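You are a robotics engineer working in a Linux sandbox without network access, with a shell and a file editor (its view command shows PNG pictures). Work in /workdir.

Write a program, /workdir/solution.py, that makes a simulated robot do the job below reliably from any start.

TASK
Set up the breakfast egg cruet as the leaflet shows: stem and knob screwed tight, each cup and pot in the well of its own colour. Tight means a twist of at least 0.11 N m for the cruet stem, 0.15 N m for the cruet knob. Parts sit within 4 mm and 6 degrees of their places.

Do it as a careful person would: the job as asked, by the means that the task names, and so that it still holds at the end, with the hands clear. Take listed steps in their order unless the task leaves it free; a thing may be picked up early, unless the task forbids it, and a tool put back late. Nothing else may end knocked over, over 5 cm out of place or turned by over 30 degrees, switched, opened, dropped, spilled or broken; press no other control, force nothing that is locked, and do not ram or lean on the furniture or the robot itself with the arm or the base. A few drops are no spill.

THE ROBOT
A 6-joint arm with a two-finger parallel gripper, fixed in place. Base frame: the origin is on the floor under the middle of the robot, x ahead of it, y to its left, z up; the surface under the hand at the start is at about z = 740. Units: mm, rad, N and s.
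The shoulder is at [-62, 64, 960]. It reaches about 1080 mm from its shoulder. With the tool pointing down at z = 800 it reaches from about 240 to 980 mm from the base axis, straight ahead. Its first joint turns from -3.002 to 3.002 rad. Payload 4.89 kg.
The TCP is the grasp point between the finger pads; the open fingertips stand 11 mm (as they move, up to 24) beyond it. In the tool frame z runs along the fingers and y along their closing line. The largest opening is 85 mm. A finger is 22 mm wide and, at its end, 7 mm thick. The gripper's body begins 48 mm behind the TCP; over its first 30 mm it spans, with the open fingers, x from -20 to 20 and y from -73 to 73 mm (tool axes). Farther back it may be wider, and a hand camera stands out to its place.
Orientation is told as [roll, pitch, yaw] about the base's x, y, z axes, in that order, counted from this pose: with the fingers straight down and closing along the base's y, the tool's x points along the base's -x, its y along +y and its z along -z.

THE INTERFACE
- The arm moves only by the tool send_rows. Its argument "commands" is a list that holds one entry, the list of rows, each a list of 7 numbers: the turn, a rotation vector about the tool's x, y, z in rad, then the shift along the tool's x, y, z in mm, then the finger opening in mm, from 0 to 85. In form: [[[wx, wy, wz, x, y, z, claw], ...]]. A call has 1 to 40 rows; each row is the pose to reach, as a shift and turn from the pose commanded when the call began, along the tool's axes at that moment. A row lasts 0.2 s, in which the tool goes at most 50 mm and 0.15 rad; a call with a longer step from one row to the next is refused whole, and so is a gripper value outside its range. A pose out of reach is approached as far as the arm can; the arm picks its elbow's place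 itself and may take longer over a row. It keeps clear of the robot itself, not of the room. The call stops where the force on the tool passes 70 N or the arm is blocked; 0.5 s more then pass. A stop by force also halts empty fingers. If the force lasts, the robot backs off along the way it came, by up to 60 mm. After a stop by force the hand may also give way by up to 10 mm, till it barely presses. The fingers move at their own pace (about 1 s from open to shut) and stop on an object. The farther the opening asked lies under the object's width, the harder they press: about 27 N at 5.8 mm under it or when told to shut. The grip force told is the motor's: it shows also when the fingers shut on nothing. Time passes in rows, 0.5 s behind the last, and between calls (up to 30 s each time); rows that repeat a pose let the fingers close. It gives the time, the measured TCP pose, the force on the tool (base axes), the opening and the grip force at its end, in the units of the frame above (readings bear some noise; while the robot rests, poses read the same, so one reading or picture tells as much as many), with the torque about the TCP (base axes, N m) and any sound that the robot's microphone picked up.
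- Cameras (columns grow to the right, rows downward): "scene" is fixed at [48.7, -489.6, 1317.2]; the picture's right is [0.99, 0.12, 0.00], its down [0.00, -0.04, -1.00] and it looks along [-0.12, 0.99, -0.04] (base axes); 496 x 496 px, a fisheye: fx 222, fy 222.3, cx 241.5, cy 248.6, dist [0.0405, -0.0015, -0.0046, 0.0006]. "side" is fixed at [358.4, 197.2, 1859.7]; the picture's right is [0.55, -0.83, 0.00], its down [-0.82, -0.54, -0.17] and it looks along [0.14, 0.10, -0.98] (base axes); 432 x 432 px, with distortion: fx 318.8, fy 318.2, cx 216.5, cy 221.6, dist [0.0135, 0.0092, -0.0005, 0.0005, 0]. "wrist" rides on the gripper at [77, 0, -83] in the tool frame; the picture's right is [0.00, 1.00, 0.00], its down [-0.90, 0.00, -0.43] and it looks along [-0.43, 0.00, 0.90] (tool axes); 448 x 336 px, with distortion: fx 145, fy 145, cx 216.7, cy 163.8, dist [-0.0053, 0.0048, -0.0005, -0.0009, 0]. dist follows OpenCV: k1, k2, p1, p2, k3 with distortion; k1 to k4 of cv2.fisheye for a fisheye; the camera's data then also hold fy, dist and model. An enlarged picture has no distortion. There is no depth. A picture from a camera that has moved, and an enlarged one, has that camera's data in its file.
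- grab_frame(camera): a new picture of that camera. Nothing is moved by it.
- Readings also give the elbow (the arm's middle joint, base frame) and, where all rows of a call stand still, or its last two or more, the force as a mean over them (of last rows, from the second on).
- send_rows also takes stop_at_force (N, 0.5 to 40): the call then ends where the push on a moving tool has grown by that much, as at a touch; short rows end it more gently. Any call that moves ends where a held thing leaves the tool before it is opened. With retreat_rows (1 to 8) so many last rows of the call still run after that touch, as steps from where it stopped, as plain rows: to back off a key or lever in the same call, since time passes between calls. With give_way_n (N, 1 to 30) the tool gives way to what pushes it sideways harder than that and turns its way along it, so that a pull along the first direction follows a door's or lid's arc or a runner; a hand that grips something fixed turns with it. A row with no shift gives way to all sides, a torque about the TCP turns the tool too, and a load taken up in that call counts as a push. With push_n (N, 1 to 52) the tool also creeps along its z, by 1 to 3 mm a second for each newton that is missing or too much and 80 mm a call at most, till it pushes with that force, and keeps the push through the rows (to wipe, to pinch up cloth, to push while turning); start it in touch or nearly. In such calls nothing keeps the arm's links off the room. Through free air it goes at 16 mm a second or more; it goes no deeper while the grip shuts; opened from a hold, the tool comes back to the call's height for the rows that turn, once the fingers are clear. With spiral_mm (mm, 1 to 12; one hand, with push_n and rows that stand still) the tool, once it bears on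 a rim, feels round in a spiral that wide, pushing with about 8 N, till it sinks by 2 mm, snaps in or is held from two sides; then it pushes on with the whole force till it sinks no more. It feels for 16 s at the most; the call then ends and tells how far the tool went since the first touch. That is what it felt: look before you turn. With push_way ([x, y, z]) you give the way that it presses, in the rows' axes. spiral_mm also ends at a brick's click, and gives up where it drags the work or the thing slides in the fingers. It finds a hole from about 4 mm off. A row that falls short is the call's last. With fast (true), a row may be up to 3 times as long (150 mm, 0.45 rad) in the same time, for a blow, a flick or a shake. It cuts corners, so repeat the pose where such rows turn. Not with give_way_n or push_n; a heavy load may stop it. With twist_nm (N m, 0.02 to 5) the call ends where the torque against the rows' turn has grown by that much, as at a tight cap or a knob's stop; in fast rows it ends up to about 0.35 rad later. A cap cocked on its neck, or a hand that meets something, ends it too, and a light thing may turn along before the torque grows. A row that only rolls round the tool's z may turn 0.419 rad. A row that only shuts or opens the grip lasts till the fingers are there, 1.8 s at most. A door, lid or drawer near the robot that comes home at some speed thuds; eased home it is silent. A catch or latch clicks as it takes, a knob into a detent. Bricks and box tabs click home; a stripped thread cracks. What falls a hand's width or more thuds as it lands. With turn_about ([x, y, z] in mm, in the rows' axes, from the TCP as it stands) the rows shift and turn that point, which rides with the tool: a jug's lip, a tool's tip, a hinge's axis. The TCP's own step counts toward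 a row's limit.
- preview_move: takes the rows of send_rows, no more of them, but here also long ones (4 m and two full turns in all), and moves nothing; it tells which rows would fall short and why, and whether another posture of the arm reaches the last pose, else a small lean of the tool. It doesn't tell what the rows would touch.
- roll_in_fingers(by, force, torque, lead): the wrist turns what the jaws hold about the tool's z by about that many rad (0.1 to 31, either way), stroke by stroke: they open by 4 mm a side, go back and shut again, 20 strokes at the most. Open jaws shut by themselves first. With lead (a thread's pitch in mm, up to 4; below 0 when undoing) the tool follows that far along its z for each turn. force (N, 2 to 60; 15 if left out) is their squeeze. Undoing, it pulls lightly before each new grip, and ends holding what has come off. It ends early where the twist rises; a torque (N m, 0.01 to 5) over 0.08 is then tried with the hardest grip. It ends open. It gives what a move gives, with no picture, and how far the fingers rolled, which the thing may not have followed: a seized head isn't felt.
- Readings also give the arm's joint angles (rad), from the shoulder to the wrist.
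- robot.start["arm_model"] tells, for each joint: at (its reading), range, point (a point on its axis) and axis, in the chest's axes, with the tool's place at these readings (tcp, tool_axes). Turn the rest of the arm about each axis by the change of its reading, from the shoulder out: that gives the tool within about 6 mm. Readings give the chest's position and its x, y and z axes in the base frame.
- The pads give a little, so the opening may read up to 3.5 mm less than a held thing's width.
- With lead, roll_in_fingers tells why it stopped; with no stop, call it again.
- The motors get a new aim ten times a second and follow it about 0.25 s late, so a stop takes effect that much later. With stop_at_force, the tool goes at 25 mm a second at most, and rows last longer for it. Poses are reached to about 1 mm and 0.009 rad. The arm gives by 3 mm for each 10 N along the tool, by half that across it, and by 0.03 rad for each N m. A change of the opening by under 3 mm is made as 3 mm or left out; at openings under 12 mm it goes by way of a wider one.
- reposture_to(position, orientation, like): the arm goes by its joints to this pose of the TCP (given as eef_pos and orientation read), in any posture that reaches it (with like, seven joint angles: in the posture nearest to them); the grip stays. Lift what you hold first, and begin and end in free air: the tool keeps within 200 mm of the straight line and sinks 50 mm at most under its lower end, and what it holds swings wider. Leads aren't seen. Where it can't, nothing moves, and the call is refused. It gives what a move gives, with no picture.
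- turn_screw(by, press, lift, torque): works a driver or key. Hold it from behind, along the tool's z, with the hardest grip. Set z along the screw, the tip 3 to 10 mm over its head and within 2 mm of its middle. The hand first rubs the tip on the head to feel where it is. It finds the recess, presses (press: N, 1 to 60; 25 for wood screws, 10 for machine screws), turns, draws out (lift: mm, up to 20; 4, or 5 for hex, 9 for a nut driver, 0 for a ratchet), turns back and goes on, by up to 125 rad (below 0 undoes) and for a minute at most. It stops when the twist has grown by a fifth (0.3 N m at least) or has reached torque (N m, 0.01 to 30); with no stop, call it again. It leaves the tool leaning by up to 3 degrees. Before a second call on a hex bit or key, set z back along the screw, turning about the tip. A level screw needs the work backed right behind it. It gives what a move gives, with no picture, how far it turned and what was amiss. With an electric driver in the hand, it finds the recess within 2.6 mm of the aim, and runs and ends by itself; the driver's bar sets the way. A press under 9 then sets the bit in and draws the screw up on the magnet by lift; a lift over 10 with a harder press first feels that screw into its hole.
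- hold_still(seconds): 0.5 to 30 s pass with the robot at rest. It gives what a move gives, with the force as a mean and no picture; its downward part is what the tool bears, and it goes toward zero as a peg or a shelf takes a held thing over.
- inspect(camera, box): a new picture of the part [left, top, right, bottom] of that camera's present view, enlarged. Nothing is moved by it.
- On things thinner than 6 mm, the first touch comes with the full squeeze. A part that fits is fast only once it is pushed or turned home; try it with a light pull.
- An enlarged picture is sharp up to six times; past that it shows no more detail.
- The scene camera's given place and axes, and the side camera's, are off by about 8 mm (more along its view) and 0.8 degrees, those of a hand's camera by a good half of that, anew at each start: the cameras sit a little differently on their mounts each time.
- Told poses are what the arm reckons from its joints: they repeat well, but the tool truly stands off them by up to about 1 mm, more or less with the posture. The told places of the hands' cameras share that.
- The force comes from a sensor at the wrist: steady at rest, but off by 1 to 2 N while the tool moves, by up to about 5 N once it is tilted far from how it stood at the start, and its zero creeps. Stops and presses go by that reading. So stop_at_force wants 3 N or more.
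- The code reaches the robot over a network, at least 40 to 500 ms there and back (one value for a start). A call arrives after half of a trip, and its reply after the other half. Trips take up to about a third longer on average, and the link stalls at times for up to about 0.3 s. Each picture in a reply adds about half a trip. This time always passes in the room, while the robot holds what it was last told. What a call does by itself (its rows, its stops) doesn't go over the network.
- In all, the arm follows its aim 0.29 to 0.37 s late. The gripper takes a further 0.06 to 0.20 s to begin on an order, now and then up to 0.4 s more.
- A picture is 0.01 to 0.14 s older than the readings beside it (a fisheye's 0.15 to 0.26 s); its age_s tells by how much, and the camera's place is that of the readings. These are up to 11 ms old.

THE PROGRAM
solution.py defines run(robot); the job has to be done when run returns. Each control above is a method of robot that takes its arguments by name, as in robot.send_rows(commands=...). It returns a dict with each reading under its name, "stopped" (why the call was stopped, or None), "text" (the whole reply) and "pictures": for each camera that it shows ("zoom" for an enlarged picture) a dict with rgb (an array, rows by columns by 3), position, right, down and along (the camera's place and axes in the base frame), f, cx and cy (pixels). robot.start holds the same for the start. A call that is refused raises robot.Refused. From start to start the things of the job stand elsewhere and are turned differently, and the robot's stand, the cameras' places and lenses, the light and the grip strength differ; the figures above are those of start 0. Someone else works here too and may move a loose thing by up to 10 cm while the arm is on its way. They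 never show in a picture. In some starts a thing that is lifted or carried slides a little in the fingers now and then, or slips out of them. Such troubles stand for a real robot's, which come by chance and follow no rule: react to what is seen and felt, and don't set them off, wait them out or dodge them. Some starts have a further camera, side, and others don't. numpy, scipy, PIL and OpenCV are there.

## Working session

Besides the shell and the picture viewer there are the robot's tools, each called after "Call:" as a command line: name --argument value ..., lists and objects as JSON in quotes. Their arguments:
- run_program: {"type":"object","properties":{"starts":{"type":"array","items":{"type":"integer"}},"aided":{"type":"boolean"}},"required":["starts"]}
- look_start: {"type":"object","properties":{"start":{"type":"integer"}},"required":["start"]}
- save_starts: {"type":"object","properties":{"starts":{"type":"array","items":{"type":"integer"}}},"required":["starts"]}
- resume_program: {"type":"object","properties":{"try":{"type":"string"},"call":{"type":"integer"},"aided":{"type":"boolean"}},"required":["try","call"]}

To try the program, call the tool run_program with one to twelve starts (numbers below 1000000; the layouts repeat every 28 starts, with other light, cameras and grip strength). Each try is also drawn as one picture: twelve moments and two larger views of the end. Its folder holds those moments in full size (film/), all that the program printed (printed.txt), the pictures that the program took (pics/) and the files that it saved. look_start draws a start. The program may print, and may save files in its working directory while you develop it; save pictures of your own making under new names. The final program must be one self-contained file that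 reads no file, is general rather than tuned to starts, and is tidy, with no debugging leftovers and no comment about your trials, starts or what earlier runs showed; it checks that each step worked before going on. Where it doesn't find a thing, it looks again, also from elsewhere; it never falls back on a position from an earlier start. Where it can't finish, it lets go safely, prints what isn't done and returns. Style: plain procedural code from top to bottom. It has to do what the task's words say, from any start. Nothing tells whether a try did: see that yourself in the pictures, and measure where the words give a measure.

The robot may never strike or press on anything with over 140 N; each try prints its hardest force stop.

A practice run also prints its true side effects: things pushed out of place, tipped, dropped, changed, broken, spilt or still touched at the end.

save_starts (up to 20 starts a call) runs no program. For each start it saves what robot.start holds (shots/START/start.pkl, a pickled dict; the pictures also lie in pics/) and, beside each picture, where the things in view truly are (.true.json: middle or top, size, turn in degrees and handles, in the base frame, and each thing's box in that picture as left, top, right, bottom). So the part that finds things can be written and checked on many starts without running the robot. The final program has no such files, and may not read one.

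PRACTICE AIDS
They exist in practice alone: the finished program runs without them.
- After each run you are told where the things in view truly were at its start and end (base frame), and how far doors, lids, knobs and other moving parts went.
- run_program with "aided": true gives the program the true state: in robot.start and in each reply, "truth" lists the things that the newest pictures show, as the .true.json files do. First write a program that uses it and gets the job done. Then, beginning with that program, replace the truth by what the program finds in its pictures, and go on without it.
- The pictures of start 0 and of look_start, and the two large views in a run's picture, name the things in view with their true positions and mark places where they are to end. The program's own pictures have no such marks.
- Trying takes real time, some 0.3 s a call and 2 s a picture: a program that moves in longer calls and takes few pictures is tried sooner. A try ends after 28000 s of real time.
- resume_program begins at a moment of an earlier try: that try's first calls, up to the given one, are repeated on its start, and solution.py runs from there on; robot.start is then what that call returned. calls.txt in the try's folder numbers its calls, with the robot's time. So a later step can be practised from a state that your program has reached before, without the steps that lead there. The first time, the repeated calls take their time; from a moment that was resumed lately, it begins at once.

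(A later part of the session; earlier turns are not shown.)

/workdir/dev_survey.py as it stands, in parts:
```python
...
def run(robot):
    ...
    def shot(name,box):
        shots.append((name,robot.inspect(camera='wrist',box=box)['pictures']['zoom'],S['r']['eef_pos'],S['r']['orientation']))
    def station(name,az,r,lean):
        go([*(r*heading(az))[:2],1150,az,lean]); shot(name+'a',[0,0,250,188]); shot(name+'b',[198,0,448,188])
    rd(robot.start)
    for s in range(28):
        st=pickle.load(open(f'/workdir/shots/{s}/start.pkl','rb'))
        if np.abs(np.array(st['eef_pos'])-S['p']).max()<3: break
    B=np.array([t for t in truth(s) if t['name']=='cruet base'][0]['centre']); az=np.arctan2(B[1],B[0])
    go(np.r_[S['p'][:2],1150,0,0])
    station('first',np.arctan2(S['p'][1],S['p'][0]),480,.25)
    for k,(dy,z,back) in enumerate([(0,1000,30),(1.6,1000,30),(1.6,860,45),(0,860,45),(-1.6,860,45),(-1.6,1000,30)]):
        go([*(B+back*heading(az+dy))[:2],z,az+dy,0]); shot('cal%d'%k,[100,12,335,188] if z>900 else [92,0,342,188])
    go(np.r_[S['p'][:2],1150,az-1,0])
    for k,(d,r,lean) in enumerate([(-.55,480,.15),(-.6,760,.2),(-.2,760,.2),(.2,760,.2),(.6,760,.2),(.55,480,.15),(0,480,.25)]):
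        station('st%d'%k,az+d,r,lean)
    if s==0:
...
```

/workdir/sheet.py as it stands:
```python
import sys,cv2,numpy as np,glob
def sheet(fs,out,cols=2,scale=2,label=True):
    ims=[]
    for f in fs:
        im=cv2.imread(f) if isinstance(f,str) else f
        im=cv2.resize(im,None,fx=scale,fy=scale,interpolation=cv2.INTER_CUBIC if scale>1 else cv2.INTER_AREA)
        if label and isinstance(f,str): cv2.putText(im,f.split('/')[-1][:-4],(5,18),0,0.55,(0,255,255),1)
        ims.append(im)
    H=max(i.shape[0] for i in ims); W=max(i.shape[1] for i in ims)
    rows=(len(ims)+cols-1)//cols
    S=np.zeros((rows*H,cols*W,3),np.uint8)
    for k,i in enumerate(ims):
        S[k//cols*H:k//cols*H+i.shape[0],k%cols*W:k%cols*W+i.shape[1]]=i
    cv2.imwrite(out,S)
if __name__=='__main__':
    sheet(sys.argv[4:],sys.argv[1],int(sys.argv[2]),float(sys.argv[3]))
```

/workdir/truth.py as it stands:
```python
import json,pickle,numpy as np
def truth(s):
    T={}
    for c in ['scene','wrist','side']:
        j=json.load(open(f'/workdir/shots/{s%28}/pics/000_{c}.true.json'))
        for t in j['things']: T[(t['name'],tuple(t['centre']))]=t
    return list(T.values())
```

View /workdir/v/a.png

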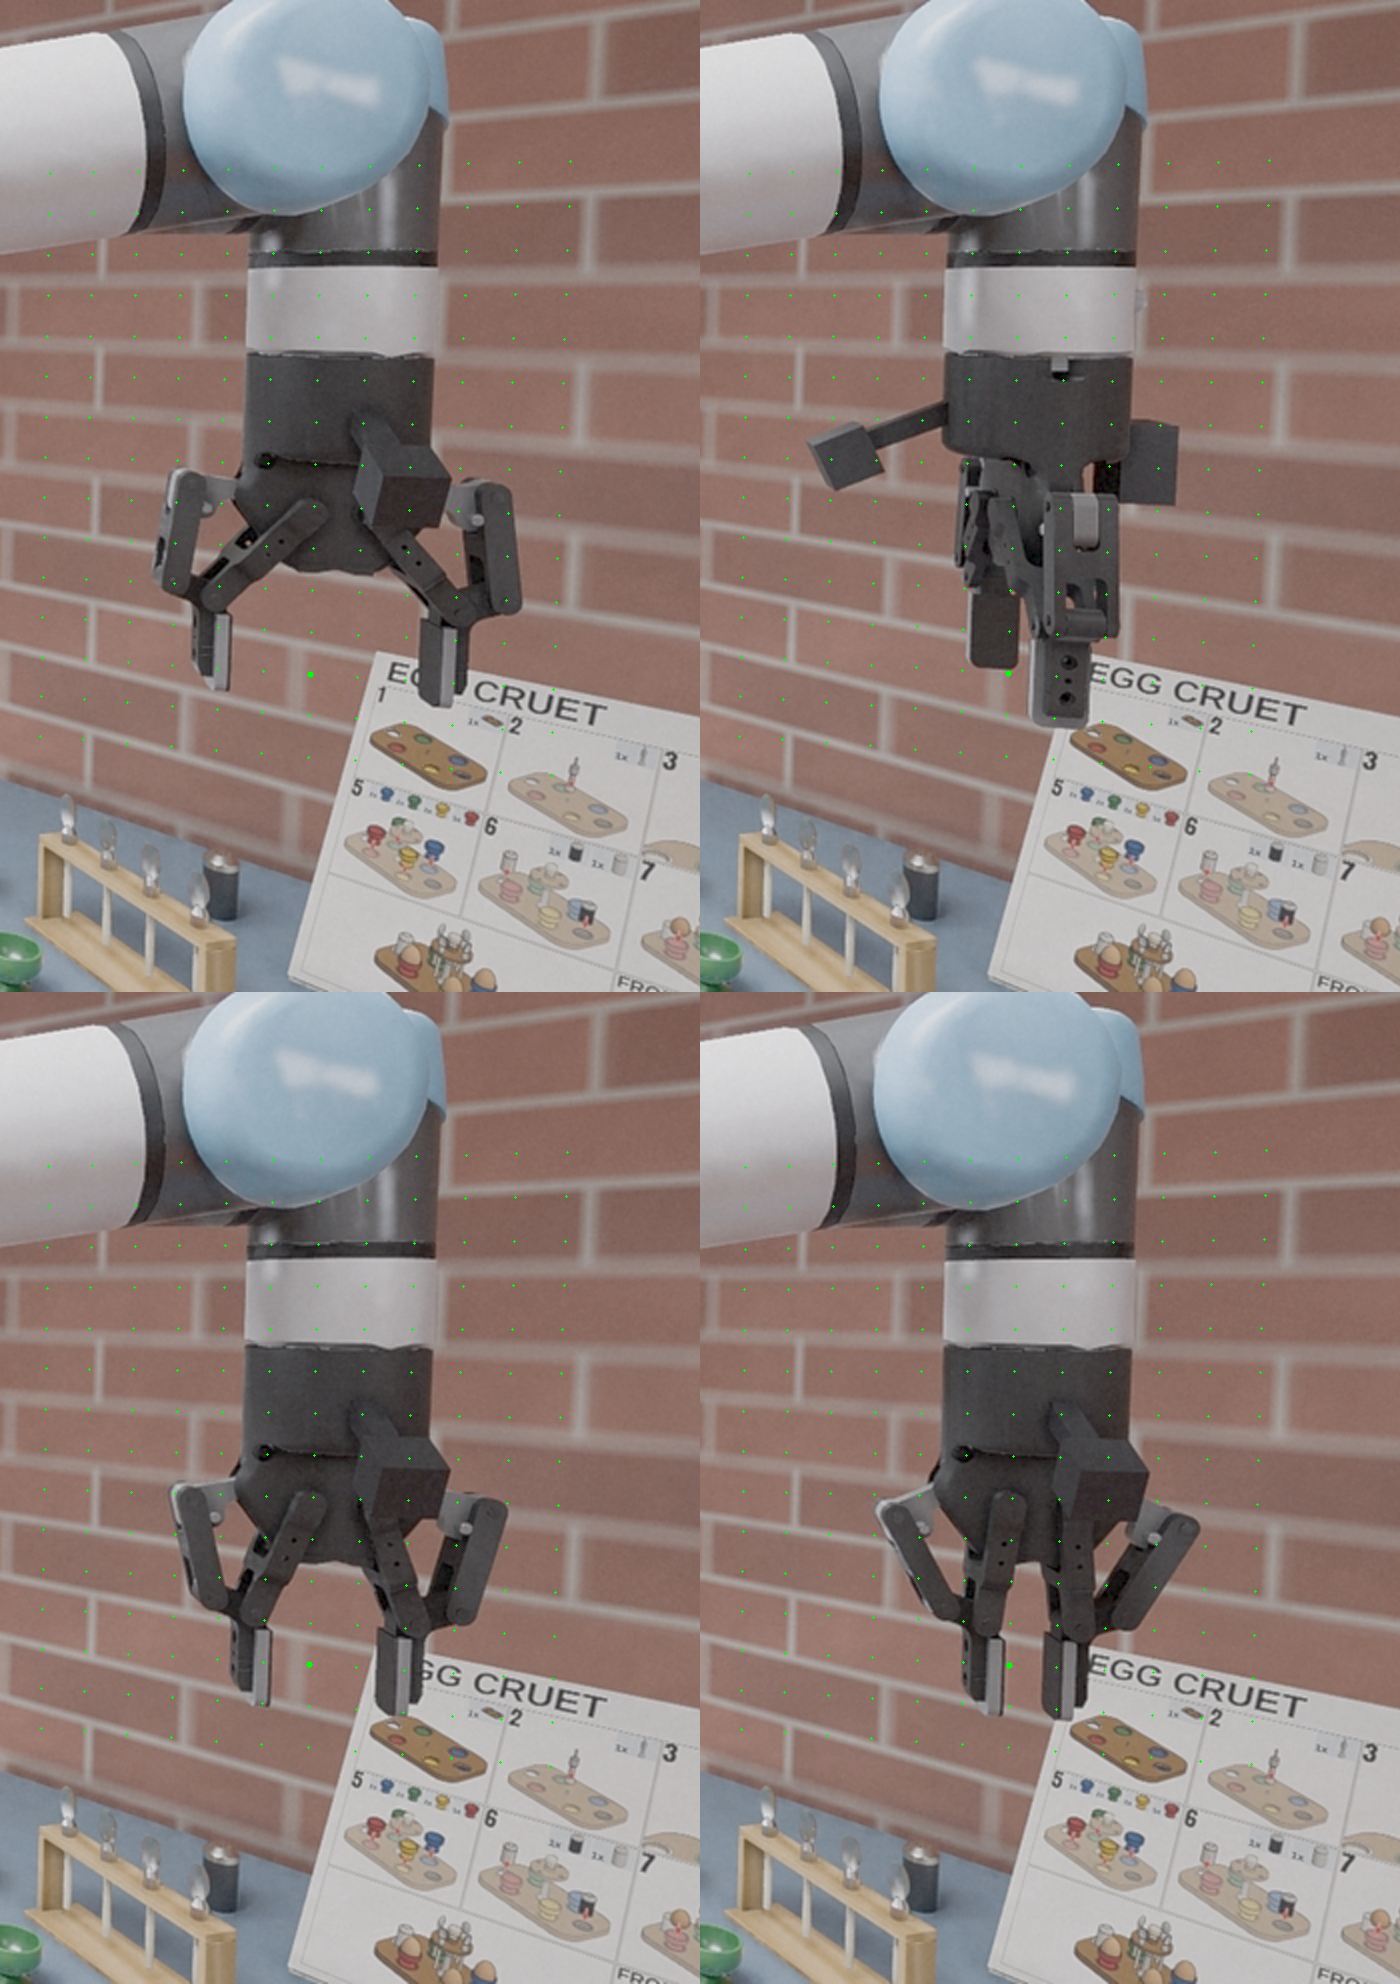

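```bash
cd /workdir; cat > src/a_head.py <<'E'
"""Sets up the egg cruet in the leaflet's order: stem, spoon ring, knob, cups, pots, eggs, spoons.

All seeing is done with the hand camera, which is first calibrated on the base's painted wells.
Things are found by fitting their outlines to the edges in pictures. Units: mm, rad, N.
"""
from functools import lru_cache
from itertools import permutations, product
from types import SimpleNamespace as Record

import cv2
import numpy as np
from scipy.optimize import least_squares
from scipy.spatial.transform import Rotation

TABLE = 740.0
UP = np.array([0.0, 0.0, 1.0])
LEVEL = np.eye(3)

# Sizes of the cruet. A profile lists (radius, height) from a part's foot to its top.
DECK = 18.0
WELL_FLOOR = 10.0
CUP_WELLS = [(58, -50), (58, 50), (-58, 50), (-58, -50)]
POT_WELLS = [(-116, 0), (116, 0)]
RING_HOLES = [(34, 0), (0, 34), (-34, 0), (0, -34)]
RACK_HOLES = [(-81, 0), (-27, 0), (27, 0), (81, 0)]
PROFILES = {
    "stem": [(0, 0), (14, 0), (14, 4), (8, 13), (7, 60), (11, 64), (11, 90), (3, 90), (3, 120), (0, 120)],
    "ring": [(0, 0), (43, 0), (43, 8), (12, 8), (12, 20), (0, 20)],
    "knob": [(0, 0), (9, 0), (8, 8), (13, 12), (13, 25), (6, 30), (0, 30)],
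    "cup": [(0, 0), (18, 0), (18, 7), (10.5, 14), (10.5, 16), (19, 23), (23.5, 29), (25, 36), (25, 46), (0, 46)],
    "pot": [(0, 0), (16, 0), (16, 54), (10, 60), (0, 60)],
    "egg": [(0, 0), (7, 0), (13, 4), (18, 10), (20.7, 17), (21.5, 24), (20.5, 32), (17.5, 41), (13, 49),
            (7, 54), (0, 55.5)],
    "spoon": [(0, 0), (3.5, 0), (3.5, 70), (6.5, 70), (6.5, 80), (3, 86), (0, 86)],
}
E
cat > src/b_vision.py <<'E'


# ---------------------------------------------------------------- geometry

def unit(v):
    return v / np.maximum(np.linalg.norm(v, axis=-1, keepdims=True), 1e-9)


def turn(rotvec):
    return Rotation.from_rotvec(rotvec).as_matrix()


def heading(angle):
    return np.stack([np.cos(angle), np.sin(angle), np.zeros_like(angle, dtype=float)], -1)


def bearing(v):
    return np.arctan2(v[..., 1], v[..., 0])


def wrap(angle, period=2 * np.pi):
    return (angle + period / 2) % period - period / 2


def span(a, b):
    """Horizontal distance."""
    return np.linalg.norm((a - b)[..., :2], axis=-1)


def thing_at(kind, place, axes=LEVEL):
    return Record(kind=kind, name=kind, place=np.array(place, float), axes=axes, score=0.0, done=False)


def on(thing, x, y, z):
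    """A point of the thing's own frame."""
    return thing.place + thing.axes @ np.array([x, y, z], float)


def grid(centre, radius, step):
    """Level points round a centre."""
    ticks = np.arange(-(radius // step), radius // step + 1) * step
    x, y = [m.ravel() for m in np.meshgrid(ticks, ticks)]
    return centre + np.column_stack([x, y, 0 * x])[np.hypot(x, y) <= radius]


# ---------------------------------------------------------------- outlines
# An outline is an array of rows (point, tangent) in a thing's own frame.

def circle(centre, radius, spacing):
    out = heading(np.linspace(0, 2 * np.pi, max(12, int(2 * np.pi * radius / spacing)), endpoint=False))
    return np.hstack([np.asarray(centre, float) + radius * out, np.cross(UP, out)])


def polygon(corners, spacing):
    corners = np.array(corners, float)
    runs = np.roll(corners, -1, 0) - corners
    ends = np.cumsum(np.linalg.norm(runs, axis=1))
    marks = np.arange(spacing / 2, ends[-1], spacing)
    side = np.searchsorted(ends, marks)
    tangents = unit(runs[side])
    return np.hstack([corners[side] + runs[side] - (ends[side] - marks)[:, None] * tangents, tangents])


def slab(half_x, half_y, corner, height, spacing):
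    """The top edge of a board with round corners."""
    out = heading(np.add.outer(np.arange(4) * np.pi / 2, np.linspace(0.01, 1.56, 7)).ravel())
    return polygon(np.sign(out) * [half_x - corner, half_y - corner, 0] + corner * out + height * UP, spacing)


def hidden_by(profile, points, eye):
    """Which points a body of revolution, standing at the origin, hides from the eye."""
    radii, heights = np.array(profile[1:-1], float).T
    trail = points[:, None] + unit(eye - points)[:, None] * np.geomspace(1.5, 150, 40)[:, None]
    room = np.interp(trail[..., 2], heights + 1e-3 * np.arange(len(heights)), radii, left=-1, right=-1)
    return (np.hypot(trail[..., 0], trail[..., 1]) < room - 0.35).any(1)


def revolved(profile, eye, spacing):
    """The silhouette and the creases of a body of revolution that stands at the origin."""
    corners = np.array(profile, float)
    runs = np.diff(corners, axis=0)
    normals = unit(runs[:, ::-1] * [1, -1])
    distance = max(np.hypot(eye[0], eye[1]), 1e-6)
    rows = []
    for start, run, (nr, nz) in zip(corners, runs, normals):
        cosine = (nr * start[0] + nz * (start[1] - eye[2])) / (nr * distance) if nr > 1e-6 else 2
        if abs(cosine) < 1:
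            count = max(1, int(np.linalg.norm(run) / spacing))
            along = start + (np.arange(count)[:, None] + 0.5) / count * run
            for out in heading(bearing(eye) + np.arccos(cosine) * np.array([1, -1])):
                tangent = np.tile(unit(run[0] * out + run[1] * UP), (count, 1))
                rows.append(np.hstack([along[:, :1] * out + along[:, 1:] * UP, tangent]))
    for (radius, height), below, above in zip(corners[1:-1], normals[:-1], normals[1:]):
        ring = circle([0, 0, height], radius, spacing)
        out = np.cross(ring[:, 3:], UP)
        faces = [((eye - ring[:, :3]) * (n[0] * out + n[1] * UP)).sum(1) > 0 for n in (below, above)]
        convex = below[0] * above[1] - below[1] * above[0] > 0
        sharp = below @ above < 0.8
        rows.append(ring[(faces[0] & faces[1] & sharp) | ((faces[0] ^ faces[1]) & convex)])
    return np.vstack(rows)


def outline_of(kind, eye, spacing):
    """The edges of a thing that an eye at this place of the thing's frame can see."""
    wells = [circle([*at, DECK], 24.6, spacing) for at in CUP_WELLS]
    wells += [circle([*at, DECK], 22.6, spacing) for at in POT_WELLS]
    if kind == "wells":
        return np.vstack(wells)
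    if kind == "base":
        return np.vstack(wells + [slab(145, 85, 45, DECK, 2 * spacing)])
    if kind == "tray":
        dents = [circle([x, y, 20], 21, spacing) for x in (-42, 42) for y in (-42, 42)]
        return np.vstack(dents + [slab(75, 75, 15, 20, spacing)])
    if kind == "rack":
        near_side = slab(116, 25, 1, 6, spacing)
        return np.vstack([slab(112, 11, 1, 84, spacing), near_side[near_side[:, 1] * eye[1] > 0]])
    if kind == "leaflet":
        return polygon([(0, -210, 0), (0, 210, 0), (80, 210, 285), (80, -210, 285)], spacing)
    if kind == "holes":
        rows = np.vstack([circle([*at, 8], 4.6, spacing / 2) for at in RING_HOLES] + [circle([0, 0, 8], 43, spacing)])
        return rows[~hidden_by(PROFILES["ring"], rows[:, :3], eye)]
    rows = revolved(PROFILES[kind], eye, spacing)
    if kind == "spoon":
        angles = np.linspace(0, 2 * np.pi, 32, endpoint=False)
        rows = np.vstack([rows, polygon(np.c_[11 * np.cos(angles), 0 * angles - 2, 100 + 16 * np.sin(angles)], spacing)])
    return rows[~hidden_by(PROFILES[kind], rows[:, :3], eye)]


@lru_cache(maxsize=4000)
def rough_outline(kind, way):
    """About sixty outline points, as seen from a direction."""
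    rows = outline_of(kind, 350 * unit(np.array(way, float)), 2.0)
    return rows[::max(1, len(rows) // (60 if kind in PROFILES else 120))].astype(np.float32)


# ---------------------------------------------------------------- pictures

def mount(view, correction):
    """Puts the view's camera at its told place, corrected by (shift, turn) in its own axes."""
    view.eye = view.told_eye + view.told_axes @ correction[:3]
    view.axes = view.told_axes @ turn(correction[3:])
    return view


def project(view, points):
    q = (points - view.eye) @ view.axes
    return q[..., :2] / np.maximum(q[..., 2:], 1.0) * view.f + view.centre


def flatten(view, points, tangents):
    """Picture places of outline points, and the outline's unit normals there."""
    uv = project(view, points)
    return uv, unit(project(view, points + 0.2 * tangents) - uv)[:, ::-1] * [1, -1]


def sample(image, uv):
    flat = uv.reshape(-1, 2).astype(np.float32)
    count = len(flat)
    flat = np.concatenate([flat, np.zeros((1024 - count % 1024, 2), np.float32)]).reshape(-1, 1024, 2)
    values = cv2.remap(image, flat, None, cv2.INTER_LINEAR)
    return values.reshape(-1, *image.shape[2:])[:count].reshape(uv.shape[:-1] + image.shape[2:])


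def shows(view, points):
    """Which points are in the picture and not behind a finger."""
    return sample(view.free, project(view, points)) > 250


def edge_map(view, blur):
    """Per pixel: (cos, sin) of twice an edge's direction, times its clearness, and 1 where the view is free."""
    image = cv2.GaussianBlur(view.rgb.astype(np.float32), (0, 0), blur)
    dx, dy = cv2.Sobel(image, -1, 1, 0) / 8, cv2.Sobel(image, -1, 0, 1) / 8
    xx, xy, yy = (dx * dx).sum(2), (dx * dy).sum(2), (dy * dy).sum(2)
    level = xx + yy + 20 * np.percentile(xx + yy, 25) + (0.015 * image.mean() / blur) ** 2 * 3
    free = (view.free > 250).astype(np.float32)
    return np.dstack([(xx - yy) / level * free, 2 * xy / level * free, free])


def match(view, edges, kind, places, axes):
    """For each place: how well the thing's outline lies on edges (-1 to 1), and the share of it in view."""
    scores, shares = np.zeros(len(places)), np.zeros(len(places))
    ways = np.rint(unit(view.eye - places) @ axes * 5).astype(int)
    codes = (ways + 5) @ [121, 11, 1]
    codes[np.abs(project(view, places) - view.centre).max(1) > 3 * view.f] = -1
    for code in np.unique(codes[codes >= 0]):
        group = np.flatnonzero(codes == code)
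        rows = rough_outline(kind, tuple(ways[group[0]]))
        points, tangents = rows[:, :3] @ axes.T, rows[:, 3:] @ axes.T
        nx, ny = flatten(view, places[group].mean(0) + points, tangents)[1].T.astype(np.float32)
        q = ((places[group] - view.eye) @ view.axes).astype(np.float32)[:, None] + (points @ view.axes).astype(np.float32)
        found = sample(edges, q[..., :2] * (view.f / np.maximum(q[..., 2:], 1.0)) + view.centre.astype(np.float32))
        seen = found[..., 2].sum(1)
        scores[group] = (found[..., 0] @ (nx * nx - ny * ny) + found[..., 1] @ (2 * nx * ny)) / np.maximum(seen, 1)
        shares[group] = seen / len(rows)
    return scores, shares


def visible_outline(view, thing, others):
    """Points and tangents of the thing's outline that neither the fingers nor other parts hide."""
    eye = (view.eye - thing.place) @ thing.axes
    rows = outline_of(thing.kind, eye, max(1.0, 3 * np.linalg.norm(eye) / view.f))
    points, tangents = thing.place + rows[:, :3] @ thing.axes.T, rows[:, 3:] @ thing.axes.T
    keep = shows(view, points)
    for other in others:
        if other.kind in PROFILES and 0 < np.linalg.norm(other.place - thing.place) < 250:
            local, eye = (points - other.place) @ other.axes, (view.eye - other.place) @ other.axes
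            keep &= ~hidden_by([(r + 1, h) for r, h in PROFILES[other.kind]], local, eye)
    return points[keep], tangents[keep]


def nearest_edges(view, uv, normals, reach):
    """Signed distance (pixels) along each normal to the best edge nearby, and that edge's weight."""
    image = cv2.GaussianBlur(view.rgb.astype(np.float32), (0, 0), 0.9)
    steps = np.arange(-np.ceil(reach) - 2, np.ceil(reach) + 2.1, 0.25)
    along = normals[:, ::-1] * [1, -1]
    lines = sum(sample(image, (uv + k * along)[:, None] + steps[:, None] * normals[:, None]) for k in (-1, 0, 1)) / 3
    slopes, steps = np.linalg.norm(lines[:, 4:] - lines[:, :-4], axis=2), steps[2:-2]
    peaks = (slopes >= np.roll(slopes, 1, 1)) & (slopes >= np.roll(slopes, -1, 1)) & (np.abs(steps) <= reach)
    merit = peaks * np.sqrt(slopes) * np.exp(-(steps / reach) ** 2)
    best = merit.argmax(1)
    top = slopes[np.arange(len(uv)), best] * (merit.max(1) > 0)
    crest = np.clip(slopes - 0.7 * top[:, None], 0, None) * (np.abs(steps - steps[best, None]) < 1.3)
    return crest @ steps / (crest.sum(1) + 1e-9), top ** 2 / (top ** 2 + (0.04 * image.mean() + 1) ** 2)


def refine(views, thing, spread, others=(), frame=LEVEL, reach=3.0):
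    """A copy of the thing, moved so that its outline lies on the edges; its score is the share that does.

    The spread is the room to move: shifts along the frame's axes, then turns about them.
    """
    thing = Record(**vars(thing))
    spread, moved = np.array(spread, float), np.zeros(6)
    for shrink in (1.0, 0.7, 0.5, 0.35, 0.25):
        slopes, offsets, weights, widths = [], [], [], []
        for view in views:
            points, tangents = visible_outline(view, thing, others)
            if len(points) < 8:
                continue
            uv, normals = flatten(view, points, tangents)
            pixels = max(2.0, shrink * reach * view.f / np.linalg.norm(thing.place - view.eye))
            offset, weight = nearest_edges(view, uv, normals, pixels)
            motions = list(frame.T) + [np.cross(axis, points - thing.place) for axis in frame.T]
            slopes.append(np.column_stack([((project(view, points + 1e-3 * m) - uv) * normals).sum(1) * 1e3
                                           for m in motions]) * spread)
            offsets.append(offset)
            weights.append(weight)
            widths.append(np.full(len(uv), pixels / 3))
        if not slopes:
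            thing.score = 0.0
            return thing
        slopes, offsets, weights, widths = map(np.concatenate, (slopes, offsets, weights, widths))
        step = np.zeros(6)
        for _ in range(6):
            trust = weights / (1 + ((offsets - slopes @ step) / widths) ** 2) ** 2 * 0.3
            step = np.linalg.solve(slopes.T * trust @ slopes + np.eye(6), slopes.T * trust @ offsets - moved)
        moved += step
        thing.place = thing.place + frame @ (step * spread)[:3]
        thing.axes = turn(frame @ (step * spread)[3:]) @ thing.axes
    thing.score = np.mean(weights * (np.abs(offsets - slopes @ step) < 1.2))
    return thing
E
cat > src/c_arm.py <<'E'


# ---------------------------------------------------------------- the arm
# A pose is (x, y, z, yaw, lean): the closing line stays level, the fingers lean towards heading(yaw).
# The yaw is not wrapped, so that it tells how far the wrist is wound.

def tool_axes(yaw, lean):
    return turn(yaw * UP) @ turn([0, -lean, 0]) @ np.diag([-1.0, 1.0, -1.0])


def fingertip(gap):
    """How far the fingertips stand beyond the TCP."""
    return np.interp(gap, [0, 32, 43, 50, 65, 85], [24.5, 23.8, 22.7, 21.5, 18, 11])


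def make_view(picture, place, axes, gap, correction):
    """A hand camera picture with its camera, and a mask of what the gripper leaves free."""
    left, _, right = np.linalg.svd(np.column_stack([picture["right"], picture["down"], picture["along"]]))
    view = Record(rgb=picture["rgb"], f=float(picture["f"]), centre=np.array([picture["cx"], picture["cy"]], float),
                  told_eye=np.array(picture["position"], float), told_axes=left @ right)
    mount(view, correction)
    view.free = np.zeros(view.rgb.shape[:2], np.uint8)
    view.free[3:-3, 3:-3] = 255
    half, tip = gap / 2, fingertip(gap)
    blocks = [product((-38, 38), (-45, 45), (-47, -70))]
    for side in (-1, 1):
        blocks.append(product((-12, 12), (side * half, side * (half + 15)), (tip + 1, tip - 40)))
        blocks.append(product((-20, 20), (side * half, side * (half + 50)), (tip - 36, -70)))
    for corners in blocks:
        uv = project(view, place + np.array(list(corners), float) @ axes.T)
        cv2.fillConvexPoly(view.free, cv2.convexHull(np.clip(uv, -2e4, 2e4).astype(np.int32)), 0)
    return view
E
cat > dv.py <<'E'
import glob,pickle,json,time,sys
src=''.join(open(f).read() for f in sorted(glob.glob('/workdir/src/*.py')))
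exec(compile(src,'solution_src','exec'))
from truth import truth
from sheet import sheet
np.set_printoptions(suppress=True,linewidth=200,precision=2)
def draw(view,things,scale=2,col=(0,255,0),im=None,others=(),flip=False):
    if im is None: im=cv2.resize(view.rgb[...,::-1],None,fx=scale,fy=scale,interpolation=cv2.INTER_CUBIC)
    for t in things:
        for u in (project(view,visible_outline(view,t,others)[0])+.5)*scale-.5:
            if abs(u).max()<5000: cv2.circle(im,tuple((u*16).astype(int).tolist()),10,col,-1,cv2.LINE_AA,4)
    return im[::-1,::-1].copy() if flip else im
def shots(run): return {n:p for n,p,*_ in pickle.load(open(f'/workdir/runs/{run}/shots.pkl','rb'))}
def views(run,c=np.zeros(6),gap=85):
    return {n:make_view(p,np.array(pos),Rotation.from_euler('xyz',ori).as_matrix()@np.diag([-1.,1,-1]),gap,c) for n,p,pos,ori in pickle.load(open(f'/workdir/runs/{run}/shots.pkl','rb')) if n!='grip'}
def ortho(v,thing,z,half,px=3):
    x,y=np.meshgrid(np.arange(-half[0],half[0],1/px),np.arange(half[1],-half[1],-1/px))
    P=thing.place+np.dstack([x,y,0*x+z])@thing.axes.T
    return sample(v.rgb,project(v,P))[...,::-1].copy()
def survey_run(s): return sorted(glob.glob(f'/workdir/runs/01[012]_start{s}'))[-1].split('/')[-1]
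E
cat > t2.py <<'E'
from dv import *
c=np.load('c0.npy'); V=views('010_start0',c); V7=views('007_start0',c)
base=thing_at('base',[450,327,740],turn(np.radians(-53)*UP))
base=refine([V['cal%d'%k] for k in range(6)],base,[3,3,0,0,0,.03]); print(base)
rack=thing_at('rack',[403.3,649,740],turn(np.radians(-68)*UP))
tray=thing_at('tray',[730,170,740],turn(np.radians(-40)*UP))
leaf=thing_at('leaflet',[690,525,740],turn(np.radians(42)*UP))
T=[base,rack,tray,leaf]
sheet([draw(V[n],T,2,flip=True) for n in ('cal1','st2a','st2b','st3a','st3b','st4a')],'v/a.png',2,1)
E
python3 t2.py
```

```text
namespace(kind='base', name='base', place=array([450.17, 326.82, 740.  ]), axes=array([[ 0.6,  0.8,  0. ],
       [-0.8,  0.6,  0. ],
       [ 0. ,  0. ,  1. ]]), score=np.float32(0.91099286), done=False)
```

View /workdir/v/a.png

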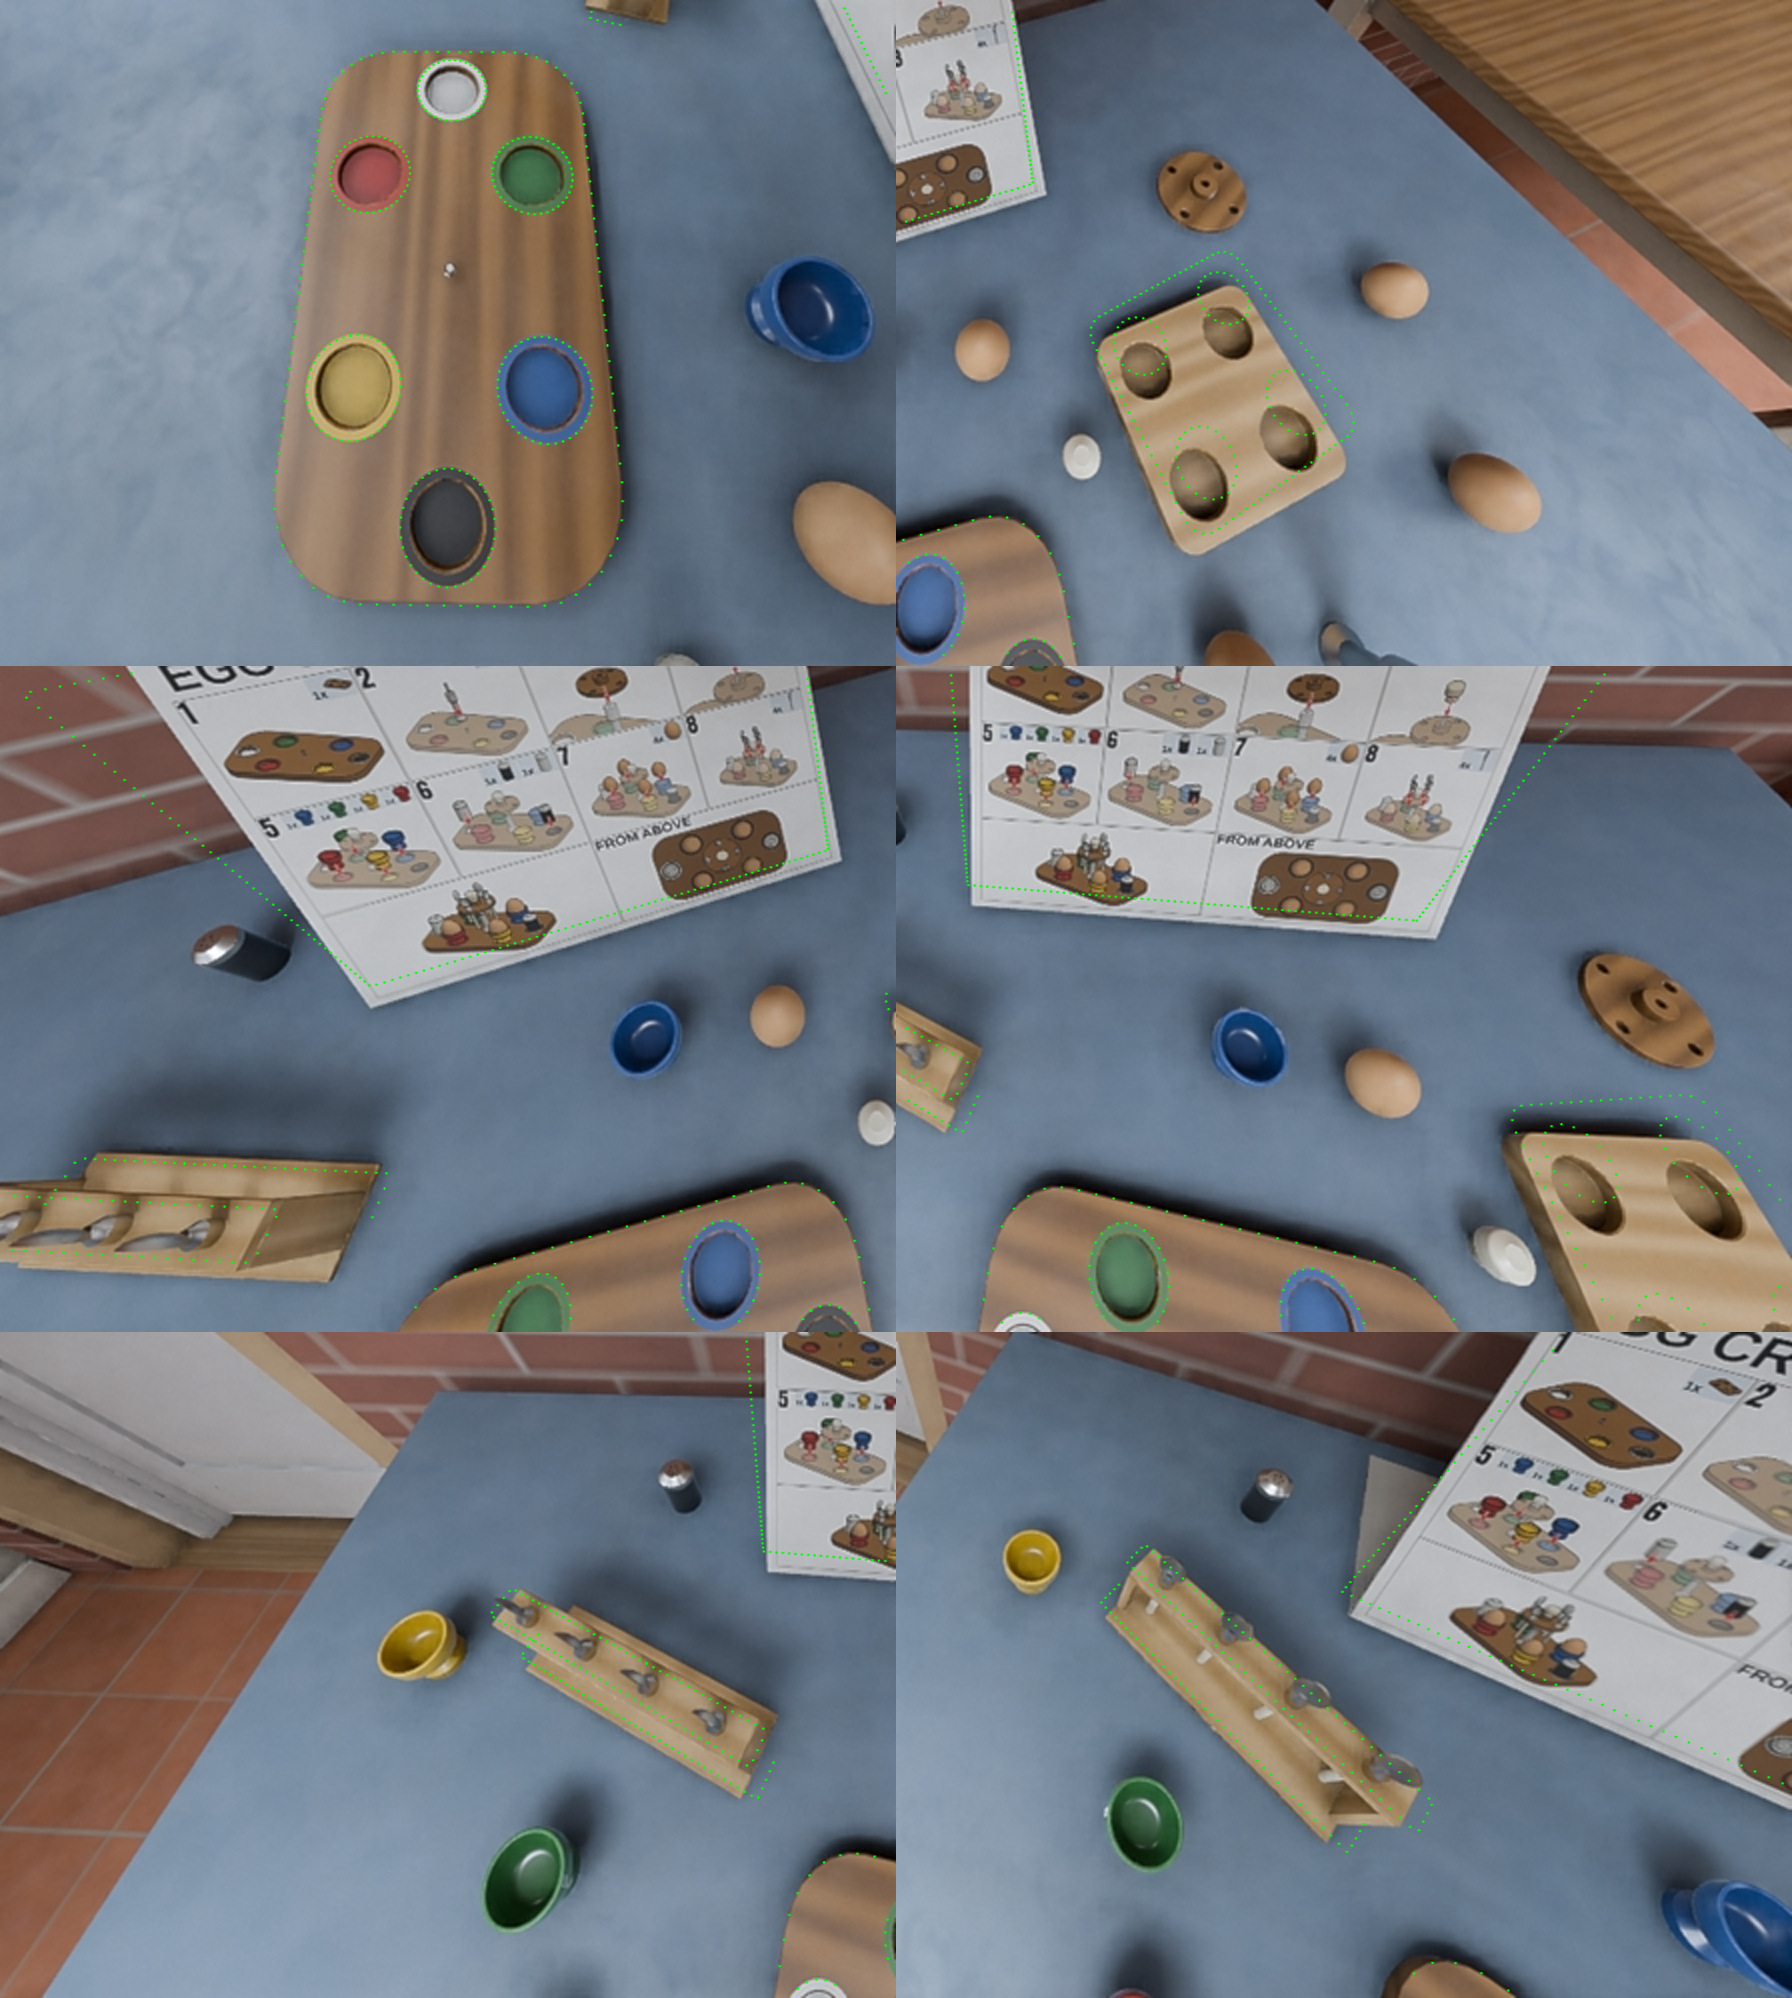

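```bash
cd /workdir; cat > t3.py <<'E'
from dv import *
c=np.load('c0.npy'); V=views('010_start0',c); V7=views('007_start0',c); V5=views('005_start0',c)
def ray(n,X,Y):
    v=V[n]; return v.eye,unit(v.axes@np.r_[(np.array([(895-X)/2-.25,(665-Y)/2-.25])-v.centre)/v.f,1])
def atz(n,X,Y,z): o,d=ray(n,X,Y); return o+d*(z-o[2])/d[2]
L,R=atz('st2b',372,340,741),atz('st2b',841,194,741); print(L,R,atz('st3a',75,239,741),atz('st3a',541,272,741),np.linalg.norm(L-R))
def plane(n,a,b): return np.cross(ray(n,*a)[1],ray(n,*b)[1])
d=unit(np.cross(plane('st2b',(372,340),(128,0)),plane('st3a',(75,239),(74,0)))); print(d)
tr=[atz('st2a',x-896,y,760) for x,y in ((1146,370),(1228,332),(1288,437),(1198,484))]; print(np.array(tr),np.mean(tr,0))
def dims(views,make,x,place,yaw,fix=()):
    x=np.r_[place[:2],yaw,x]; x0=x.copy()
    def pts(x,sp0): 
        r=make(x[3:]); A=turn(x[2]*UP); return r[:,:3]@A.T+[x[0],x[1],740],r[:,3:]@A.T
    for reach in (8,6,4,3,2,2):
        P,Tn=pts(x,0); O=[]
        for v in views:
            k=shows(v,P)
            if k.sum()<8: continue
            uv,n=flatten(v,P[k],Tn[k]); o,w=nearest_edges(v,uv,n,reach); O.append((v,k,uv+o[:,None]*n,n,w))
        f=lambda y:np.concatenate([((project(v,pts(y,0)[0][k])-e)*n).sum(1)*w for v,k,e,n,w in O]+[(y-x0)*.01])
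        x=least_squares(f,x,loss='cauchy',f_scale=reach/4,x_scale=np.r_[1,1,.01,np.ones(len(x)-3)]).x
    print(x[:2],np.degrees(x[2]),x[3:],np.median(abs(f(x)))); return x
def poly(c,n=24):
    c=np.array(c,float); r=np.roll(c,-1,0)-c; t=(np.arange(n)[:,None]+.5)/n
    return np.vstack([np.hstack([a+t*b,np.tile(unit(b),(n,1))]) for a,b in zip(c,r)])
def circ(c,r,n=24):
    out=heading(np.linspace(0,2*np.pi,n,endpoint=False)); return np.hstack([np.array(c)+r*out,np.cross(UP,out)])
def slb(hx,hy,co,h):
    out=heading(np.add.outer(np.arange(4)*np.pi/2,np.linspace(.01,1.56,5)).ravel())
    P=np.sign(out)*[hx-co,hy-co,0]+co*out+h*UP
    return np.vstack([np.hstack([P,np.cross(UP,out)])]+[poly([P[k*5+4],P[(k*5+5)%20]],8)[:8] for k in range(4)])
allv=[v for n,v in V.items()]+[v for n,v in V7.items() if n[-2:] in('_a','_b')]
dims(allv,lambda p:slb(*p),[145,85,48,18],[450,327],np.radians(-53))
m=np.mean(tr,0); e=tr[1]-tr[0]
dims(allv,lambda p:np.vstack([slb(p[0],p[1],p[2],p[3])]+[circ([x*p[4],y*p[5],p[3]],p[6]) for x in(-1,1) for y in(-1,1)]),[72,72,14,20,40,40,22],m,bearing(e))
dims(allv,lambda p:poly([(-p[0],-p[1],p[2]),(p[0],-p[1],p[2]),(p[0],p[1],p[2]),(-p[0],p[1],p[2])]),[106,13,84],[403.3,649],np.radians(-68))
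dims(allv,lambda p:poly([(-p[0],-p[1],p[2]),(p[0],-p[1],p[2]),(p[0],p[1],p[2]),(-p[0],p[1],p[2])]),[106,25,6],[403.3,649],np.radians(-68))
h=np.linalg.norm(L-R)/2
ov=[V7['over']]+[V7['st%d'%k] for k in range(4)]+[V[n] for n in('firsta','st6a','st6b')]
yaw=bearing(L-R)-np.pi/2; s=abs(np.hypot(d[0],d[1])/d[2])
for H in (280,300,320,340,360):
  x=dims(allv+ov,lambda p:poly([(0,-p[0],0),(0,p[0],0),(p[1]/100*p[2],p[0],p[2]),(p[1]/100*p[2],-p[0],p[2])],60),[h,100*s,H],(L+R)/2,yaw)
v=V7['over']; t=thing_at('leaflet',[x[0],x[1],740],turn(x[2]*UP))
for u,w in ((170,96),(291,93)):
    dd=v.axes@np.r_[(np.array([447-u,335-w])-v.centre)/v.f,1]; n=t.axes@np.array([1,0,-x[4]/100]); p=v.eye+dd*((t.place-v.eye)@n)/(dd@n); print((p-t.place)@t.axes)
E
python3 t3.py
```

```text
[539.25 664.36 741.  ] [824.9  351.92 741.  ] [538.89 662.18 741.  ] [826.7  349.78 741.  ] 423.3361485136201
[-0.37 -0.33 -0.87]
[[709.44 219.47 760.  ]
 [763.18 166.16 760.  ]
 [709.48 113.16 760.  ]
 [655.71 167.01 760.  ]] [709.45 166.45 760.  ]
[449.87 326.96] -53.489507314813245 [144.66  84.83  45.68  17.34] 0.15766992645103375
[710.1  166.22] -44.99980117964443 [70.08 70.25 15.91 18.29 38.09 37.94 19.93] 0.1849488516358071
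[401.33 648.75] -67.89145751091816 [104.92  15.58  83.7 ] 0.2594544368356261
[402.32 649.07] -67.58996138555436 [105.02  29.88   3.84] 0.195723383392507
[681.88 507.06] 42.490773307771015 [210.8   55.47 287.91] 0.244115537288516
[681.88 507.06] 42.49069524841304 [210.8   55.47 305.75] 0.2389228242633599
[681.89 507.07] 42.493487906860835 [210.8   55.44 329.5 ] 0.24201346116552697
[681.88 507.06] 42.491576602614956 [210.8   55.47 293.72] 0.24349385417789793
[681.89 507.07] 42.49290889137821 [210.8   55.45 329.68] 0.24122144800870512
[146.73 204.92 264.61]
[ 145.28 -212.02  261.99]
```

```bash
cd /workdir; python3 - <<'E'
p='src/b_vision.py'; s=open(p).read()
a=s.index('    if kind == "tray":'); b=s.index('    if kind == "holes":')
s=s[:a]+'''    if kind == "tray":
        dents = [circle([x, y, 18], 20, spacing) for x in (-38, 38) for y in (-38, 38)]
        return np.vstack(dents + [slab(70, 70, 16, 18, spacing)])
    if kind == "rack":
        foot = slab(105, 30, 1, 4, spacing)
        return np.vstack([slab(105, 15.5, 1, 84, spacing), foot[(foot[:, 1] * eye[1] > 0) | (abs(eye[1]) < 0.3 * eye[2])]])
    if kind == "leaflet":
        return polygon([(0, -211, 0), (0, 211, 0), (146, 211, 263), (146, -211, 263)], spacing)
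'''+s[b:]
s=s.replace("slab(145, 85, 45, DECK","slab(145, 85, 46, DECK")
s=s.replace("    codes[np.abs(project(view, places) - view.centre).max(1) > 3 * view.f] = -1\n","""    size = np.array(view.free.shape[::-1]) / 2
    codes[(np.abs(project(view, places) - size) > size * (1.2 if kind in PROFILES else 2)).any(1)] = -1
""")
open(p,'w').write(s)
E
cat > src/d_scene.py <<'E'


# ---------------------------------------------------------------- finding things

def rate(views, kind, places, turns, blur, best_of):
    """For each turn and place: the mean match of the thing's outline in the views that show it best."""
    best = np.zeros((best_of + 1, len(turns), len(places)), np.float32)
    for view in views:
        edges = edge_map(view, blur)
        for k, axes in enumerate(turns):
            scores, shares = match(view, edges, kind, places, axes)
            best[0, k] = scores * np.minimum(1, shares / 0.7)
        best.sort(axis=0)
    return best[1:].mean(0)


def yaws(start, stop, step):
    return [turn(angle * UP) for angle in np.arange(start, stop, step)]


def search(views, kind, places, turns, blur=1.0, best_of=1):
    """The thing at the best of these places and turns."""
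    scores = rate(views, kind, places, turns, blur, best_of)
    k, i = np.unravel_index(scores.argmax(), scores.shape)
    thing = thing_at(kind, places[i], turns[k])
    thing.score = scores[k, i]
    return thing


def halved(view):
    return Record(**{**vars(view), "rgb": cv2.pyrDown(view.rgb), "free": cv2.pyrDown(view.free),
                     "f": view.f / 2, "centre": view.centre / 2})


def find_board(views, kind, places, turns, best_of):
    """A large thing that stands on the table: searched roughly, then finely, then fitted."""
    thing = search([halved(view) for view in views], kind, places, turns, 1.3, best_of)
    yaw = bearing(thing.axes[:, 0])
    thing = search(views, kind, grid(thing.place, 16, 2), yaws(yaw - 0.08, yaw + 0.09, 0.016), 1.2, best_of)
    print(kind, round(thing.score,2), end=' ')
    return refine(views, thing, [4, 4, 0, 0, 0, 0.03])


def calibrate(views, base):
    """The hand camera's true mounting, from the painted wells as they show in views from many poses."""
    outline = outline_of("wells", None, 4.0)
    seen = []
    for view in views:
        wells = search([view], "wells", grid(base.place, 20, 2), [base.axes], 2.0)
        for spread in ([4, 4, 4, 0, 0, 0.02], [2, 2, 4, 0.02, 0.02, 0.02]):
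            wells = refine([view], wells, spread)
        points = wells.place + outline[:, :3] @ wells.axes.T
        uv, normals = flatten(view, points, outline[:, 3:] @ wells.axes.T)
        offsets, weights = nearest_edges(view, uv, normals, 2.0)
        seen.append((view, uv + offsets[:, None] * normals, normals, weights * shows(view, points)))

    def misfit(x):
        points = base.place + [x[6], x[7], 0] + outline[:, :3] @ (turn(x[8] * UP) @ base.axes).T
        misses = [((project(mount(view, x[:6]), points) - edges) * normals).sum(1) * weights
                  for view, edges, normals, weights in seen]
        return np.concatenate(misses + [x[:3] / 8, x[3:6] / 0.016])

    x = np.zeros(9)
    for width in (5.0, 0.5):
        x = least_squares(misfit, x, loss="cauchy", f_scale=width, x_scale=[1, 1, 1, .01, .01, .01, 1, 1, .01]).x
    return x[:6], np.median(np.abs(misfit(x)))
E
cat > t4.py <<'E'
from dv import *
out={}
for s in map(int,sys.argv[1:]):
    V=views(survey_run(s)); T=truth(s); t0=time.time()
    tb=[t for t in T if t['name']=='cruet base'][0]
    places=grid(np.array([0,0,TABLE]),950,9); places=places[(span(places,np.zeros(3))>380)&(abs(wrap(bearing(places)-bearing(V['firsta'].axes[:,2])*0-bearing(V['firsta'].eye)))<1.1)]
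    base=find_board([V['firsta'],V['firstb']],'base',places,yaws(0,np.pi,.08),1)
    print(s,'first',base.place[:2]-tb['centre'][:2],round(base.score,2),'%.1fs'%(time.time()-t0),end=' | ')
    c,res=calibrate([V['cal%d'%k] for k in range(6)]+[V[n] for n in('firsta','firstb','st6a','st6b') if shows(V[n],base.place+[0,0,18])],base)
    for v in V.values(): mount(v,c)
    base=refine([V['cal%d'%k] for k in range(6)],base,[8,8,0,0,0,.03],reach=10); base=refine([V['cal%d'%k] for k in range(6)],base,[3,3,0,0,0,.03])
    print(c[:3],np.degrees(c[3:]),'res %.2f'%res,base.place[:2]-tb['centre'][:2],'%.1f'%np.degrees(wrap(bearing(base.axes[:,0])-np.radians(tb['yaw']),np.pi)),round(base.score,2),'%.1fs'%(time.time()-t0))
    W=[v for n,v in V.items() if n[0]!='c']
    az=bearing(base.place)
    places=grid(base.place,600,10); places=places[(span(places,np.zeros(3))>380)&(span(places,np.zeros(3))<1150)]
    leaf=find_board(W,'leaflet',places[span(places,np.zeros(3))>span(base.place,np.zeros(3))],yaws(az-.8,az+.8,.05),3); print('%.2f %.1fs'%(leaf.score,time.time()-t0),end=' ')
    rack=find_board(W,'rack',places,yaws(0,np.pi,.1),3); print('%.2f %.1fs'%(rack.score,time.time()-t0),rack.place[:2]-np.mean([t['centre'][:2] for t in T if t['name']=='egg spoon'],0),end=' ')
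    tray=find_board(W,'tray',places,yaws(0,np.pi/2,.13),3); print('%.2f %.1fs'%(tray.score,time.time()-t0))
    pickle.dump((c,[vars(t) for t in(base,leaf,rack,tray)]),open(f'v/boards{s}.pkl','wb'))
E
python3 t4.py 0 1 5 10
```

```text
base 0.88 0 first [ 1.48 -4.39] 0.9 4.5s | [-2.35 -1.01 -0.21] [-0.83  0.12  0.62] res 0.12 [ 0.15 -0.16] -0.5 0.92 5.2s
leaflet 0.77 0.96 20.6s rack 0.77 0.76 38.6s [-0.88 -0.65] tray 0.94 0.97 46.4s
base 0.87 1 first [ 0.83 -6.94] 0.91 3.9s | [2.8  2.19 0.83] [ 0.19  0.46 -0.23] res 0.19 [ 3.99 -4.19] -0.5 0.41 4.6s
leaflet 0.66 0.95 20.0s rack 0.71 0.68 39.2s [-0.82 -0.36] tray 0.93 0.95 47.7s
base 0.84 5 first [-2.5  -0.07] 0.89 4.1s | [1.77 1.19 3.51] [ 0.02  0.07 -0.14] res 0.13 [0.37 0.41] 0.1 0.94 4.7s
leaflet 0.7 0.87 19.4s rack 0.66 0.77 40.2s [-0.82  0.69] tray 0.91 0.94 49.3s
base 0.81 10 first [-1.29 -0.05] 0.76 4.4s | [1.2  1.29 9.8 ] [ 0.15  0.36 -0.23] res 0.19 [ 0.15 -0.69] -0.1 0.92 5.1s
leaflet 0.63 0.89 16.9s rack 0.7 0.72 37.0s [ 0.18 -2.54] tray 0.91 0.87 45.4s
```

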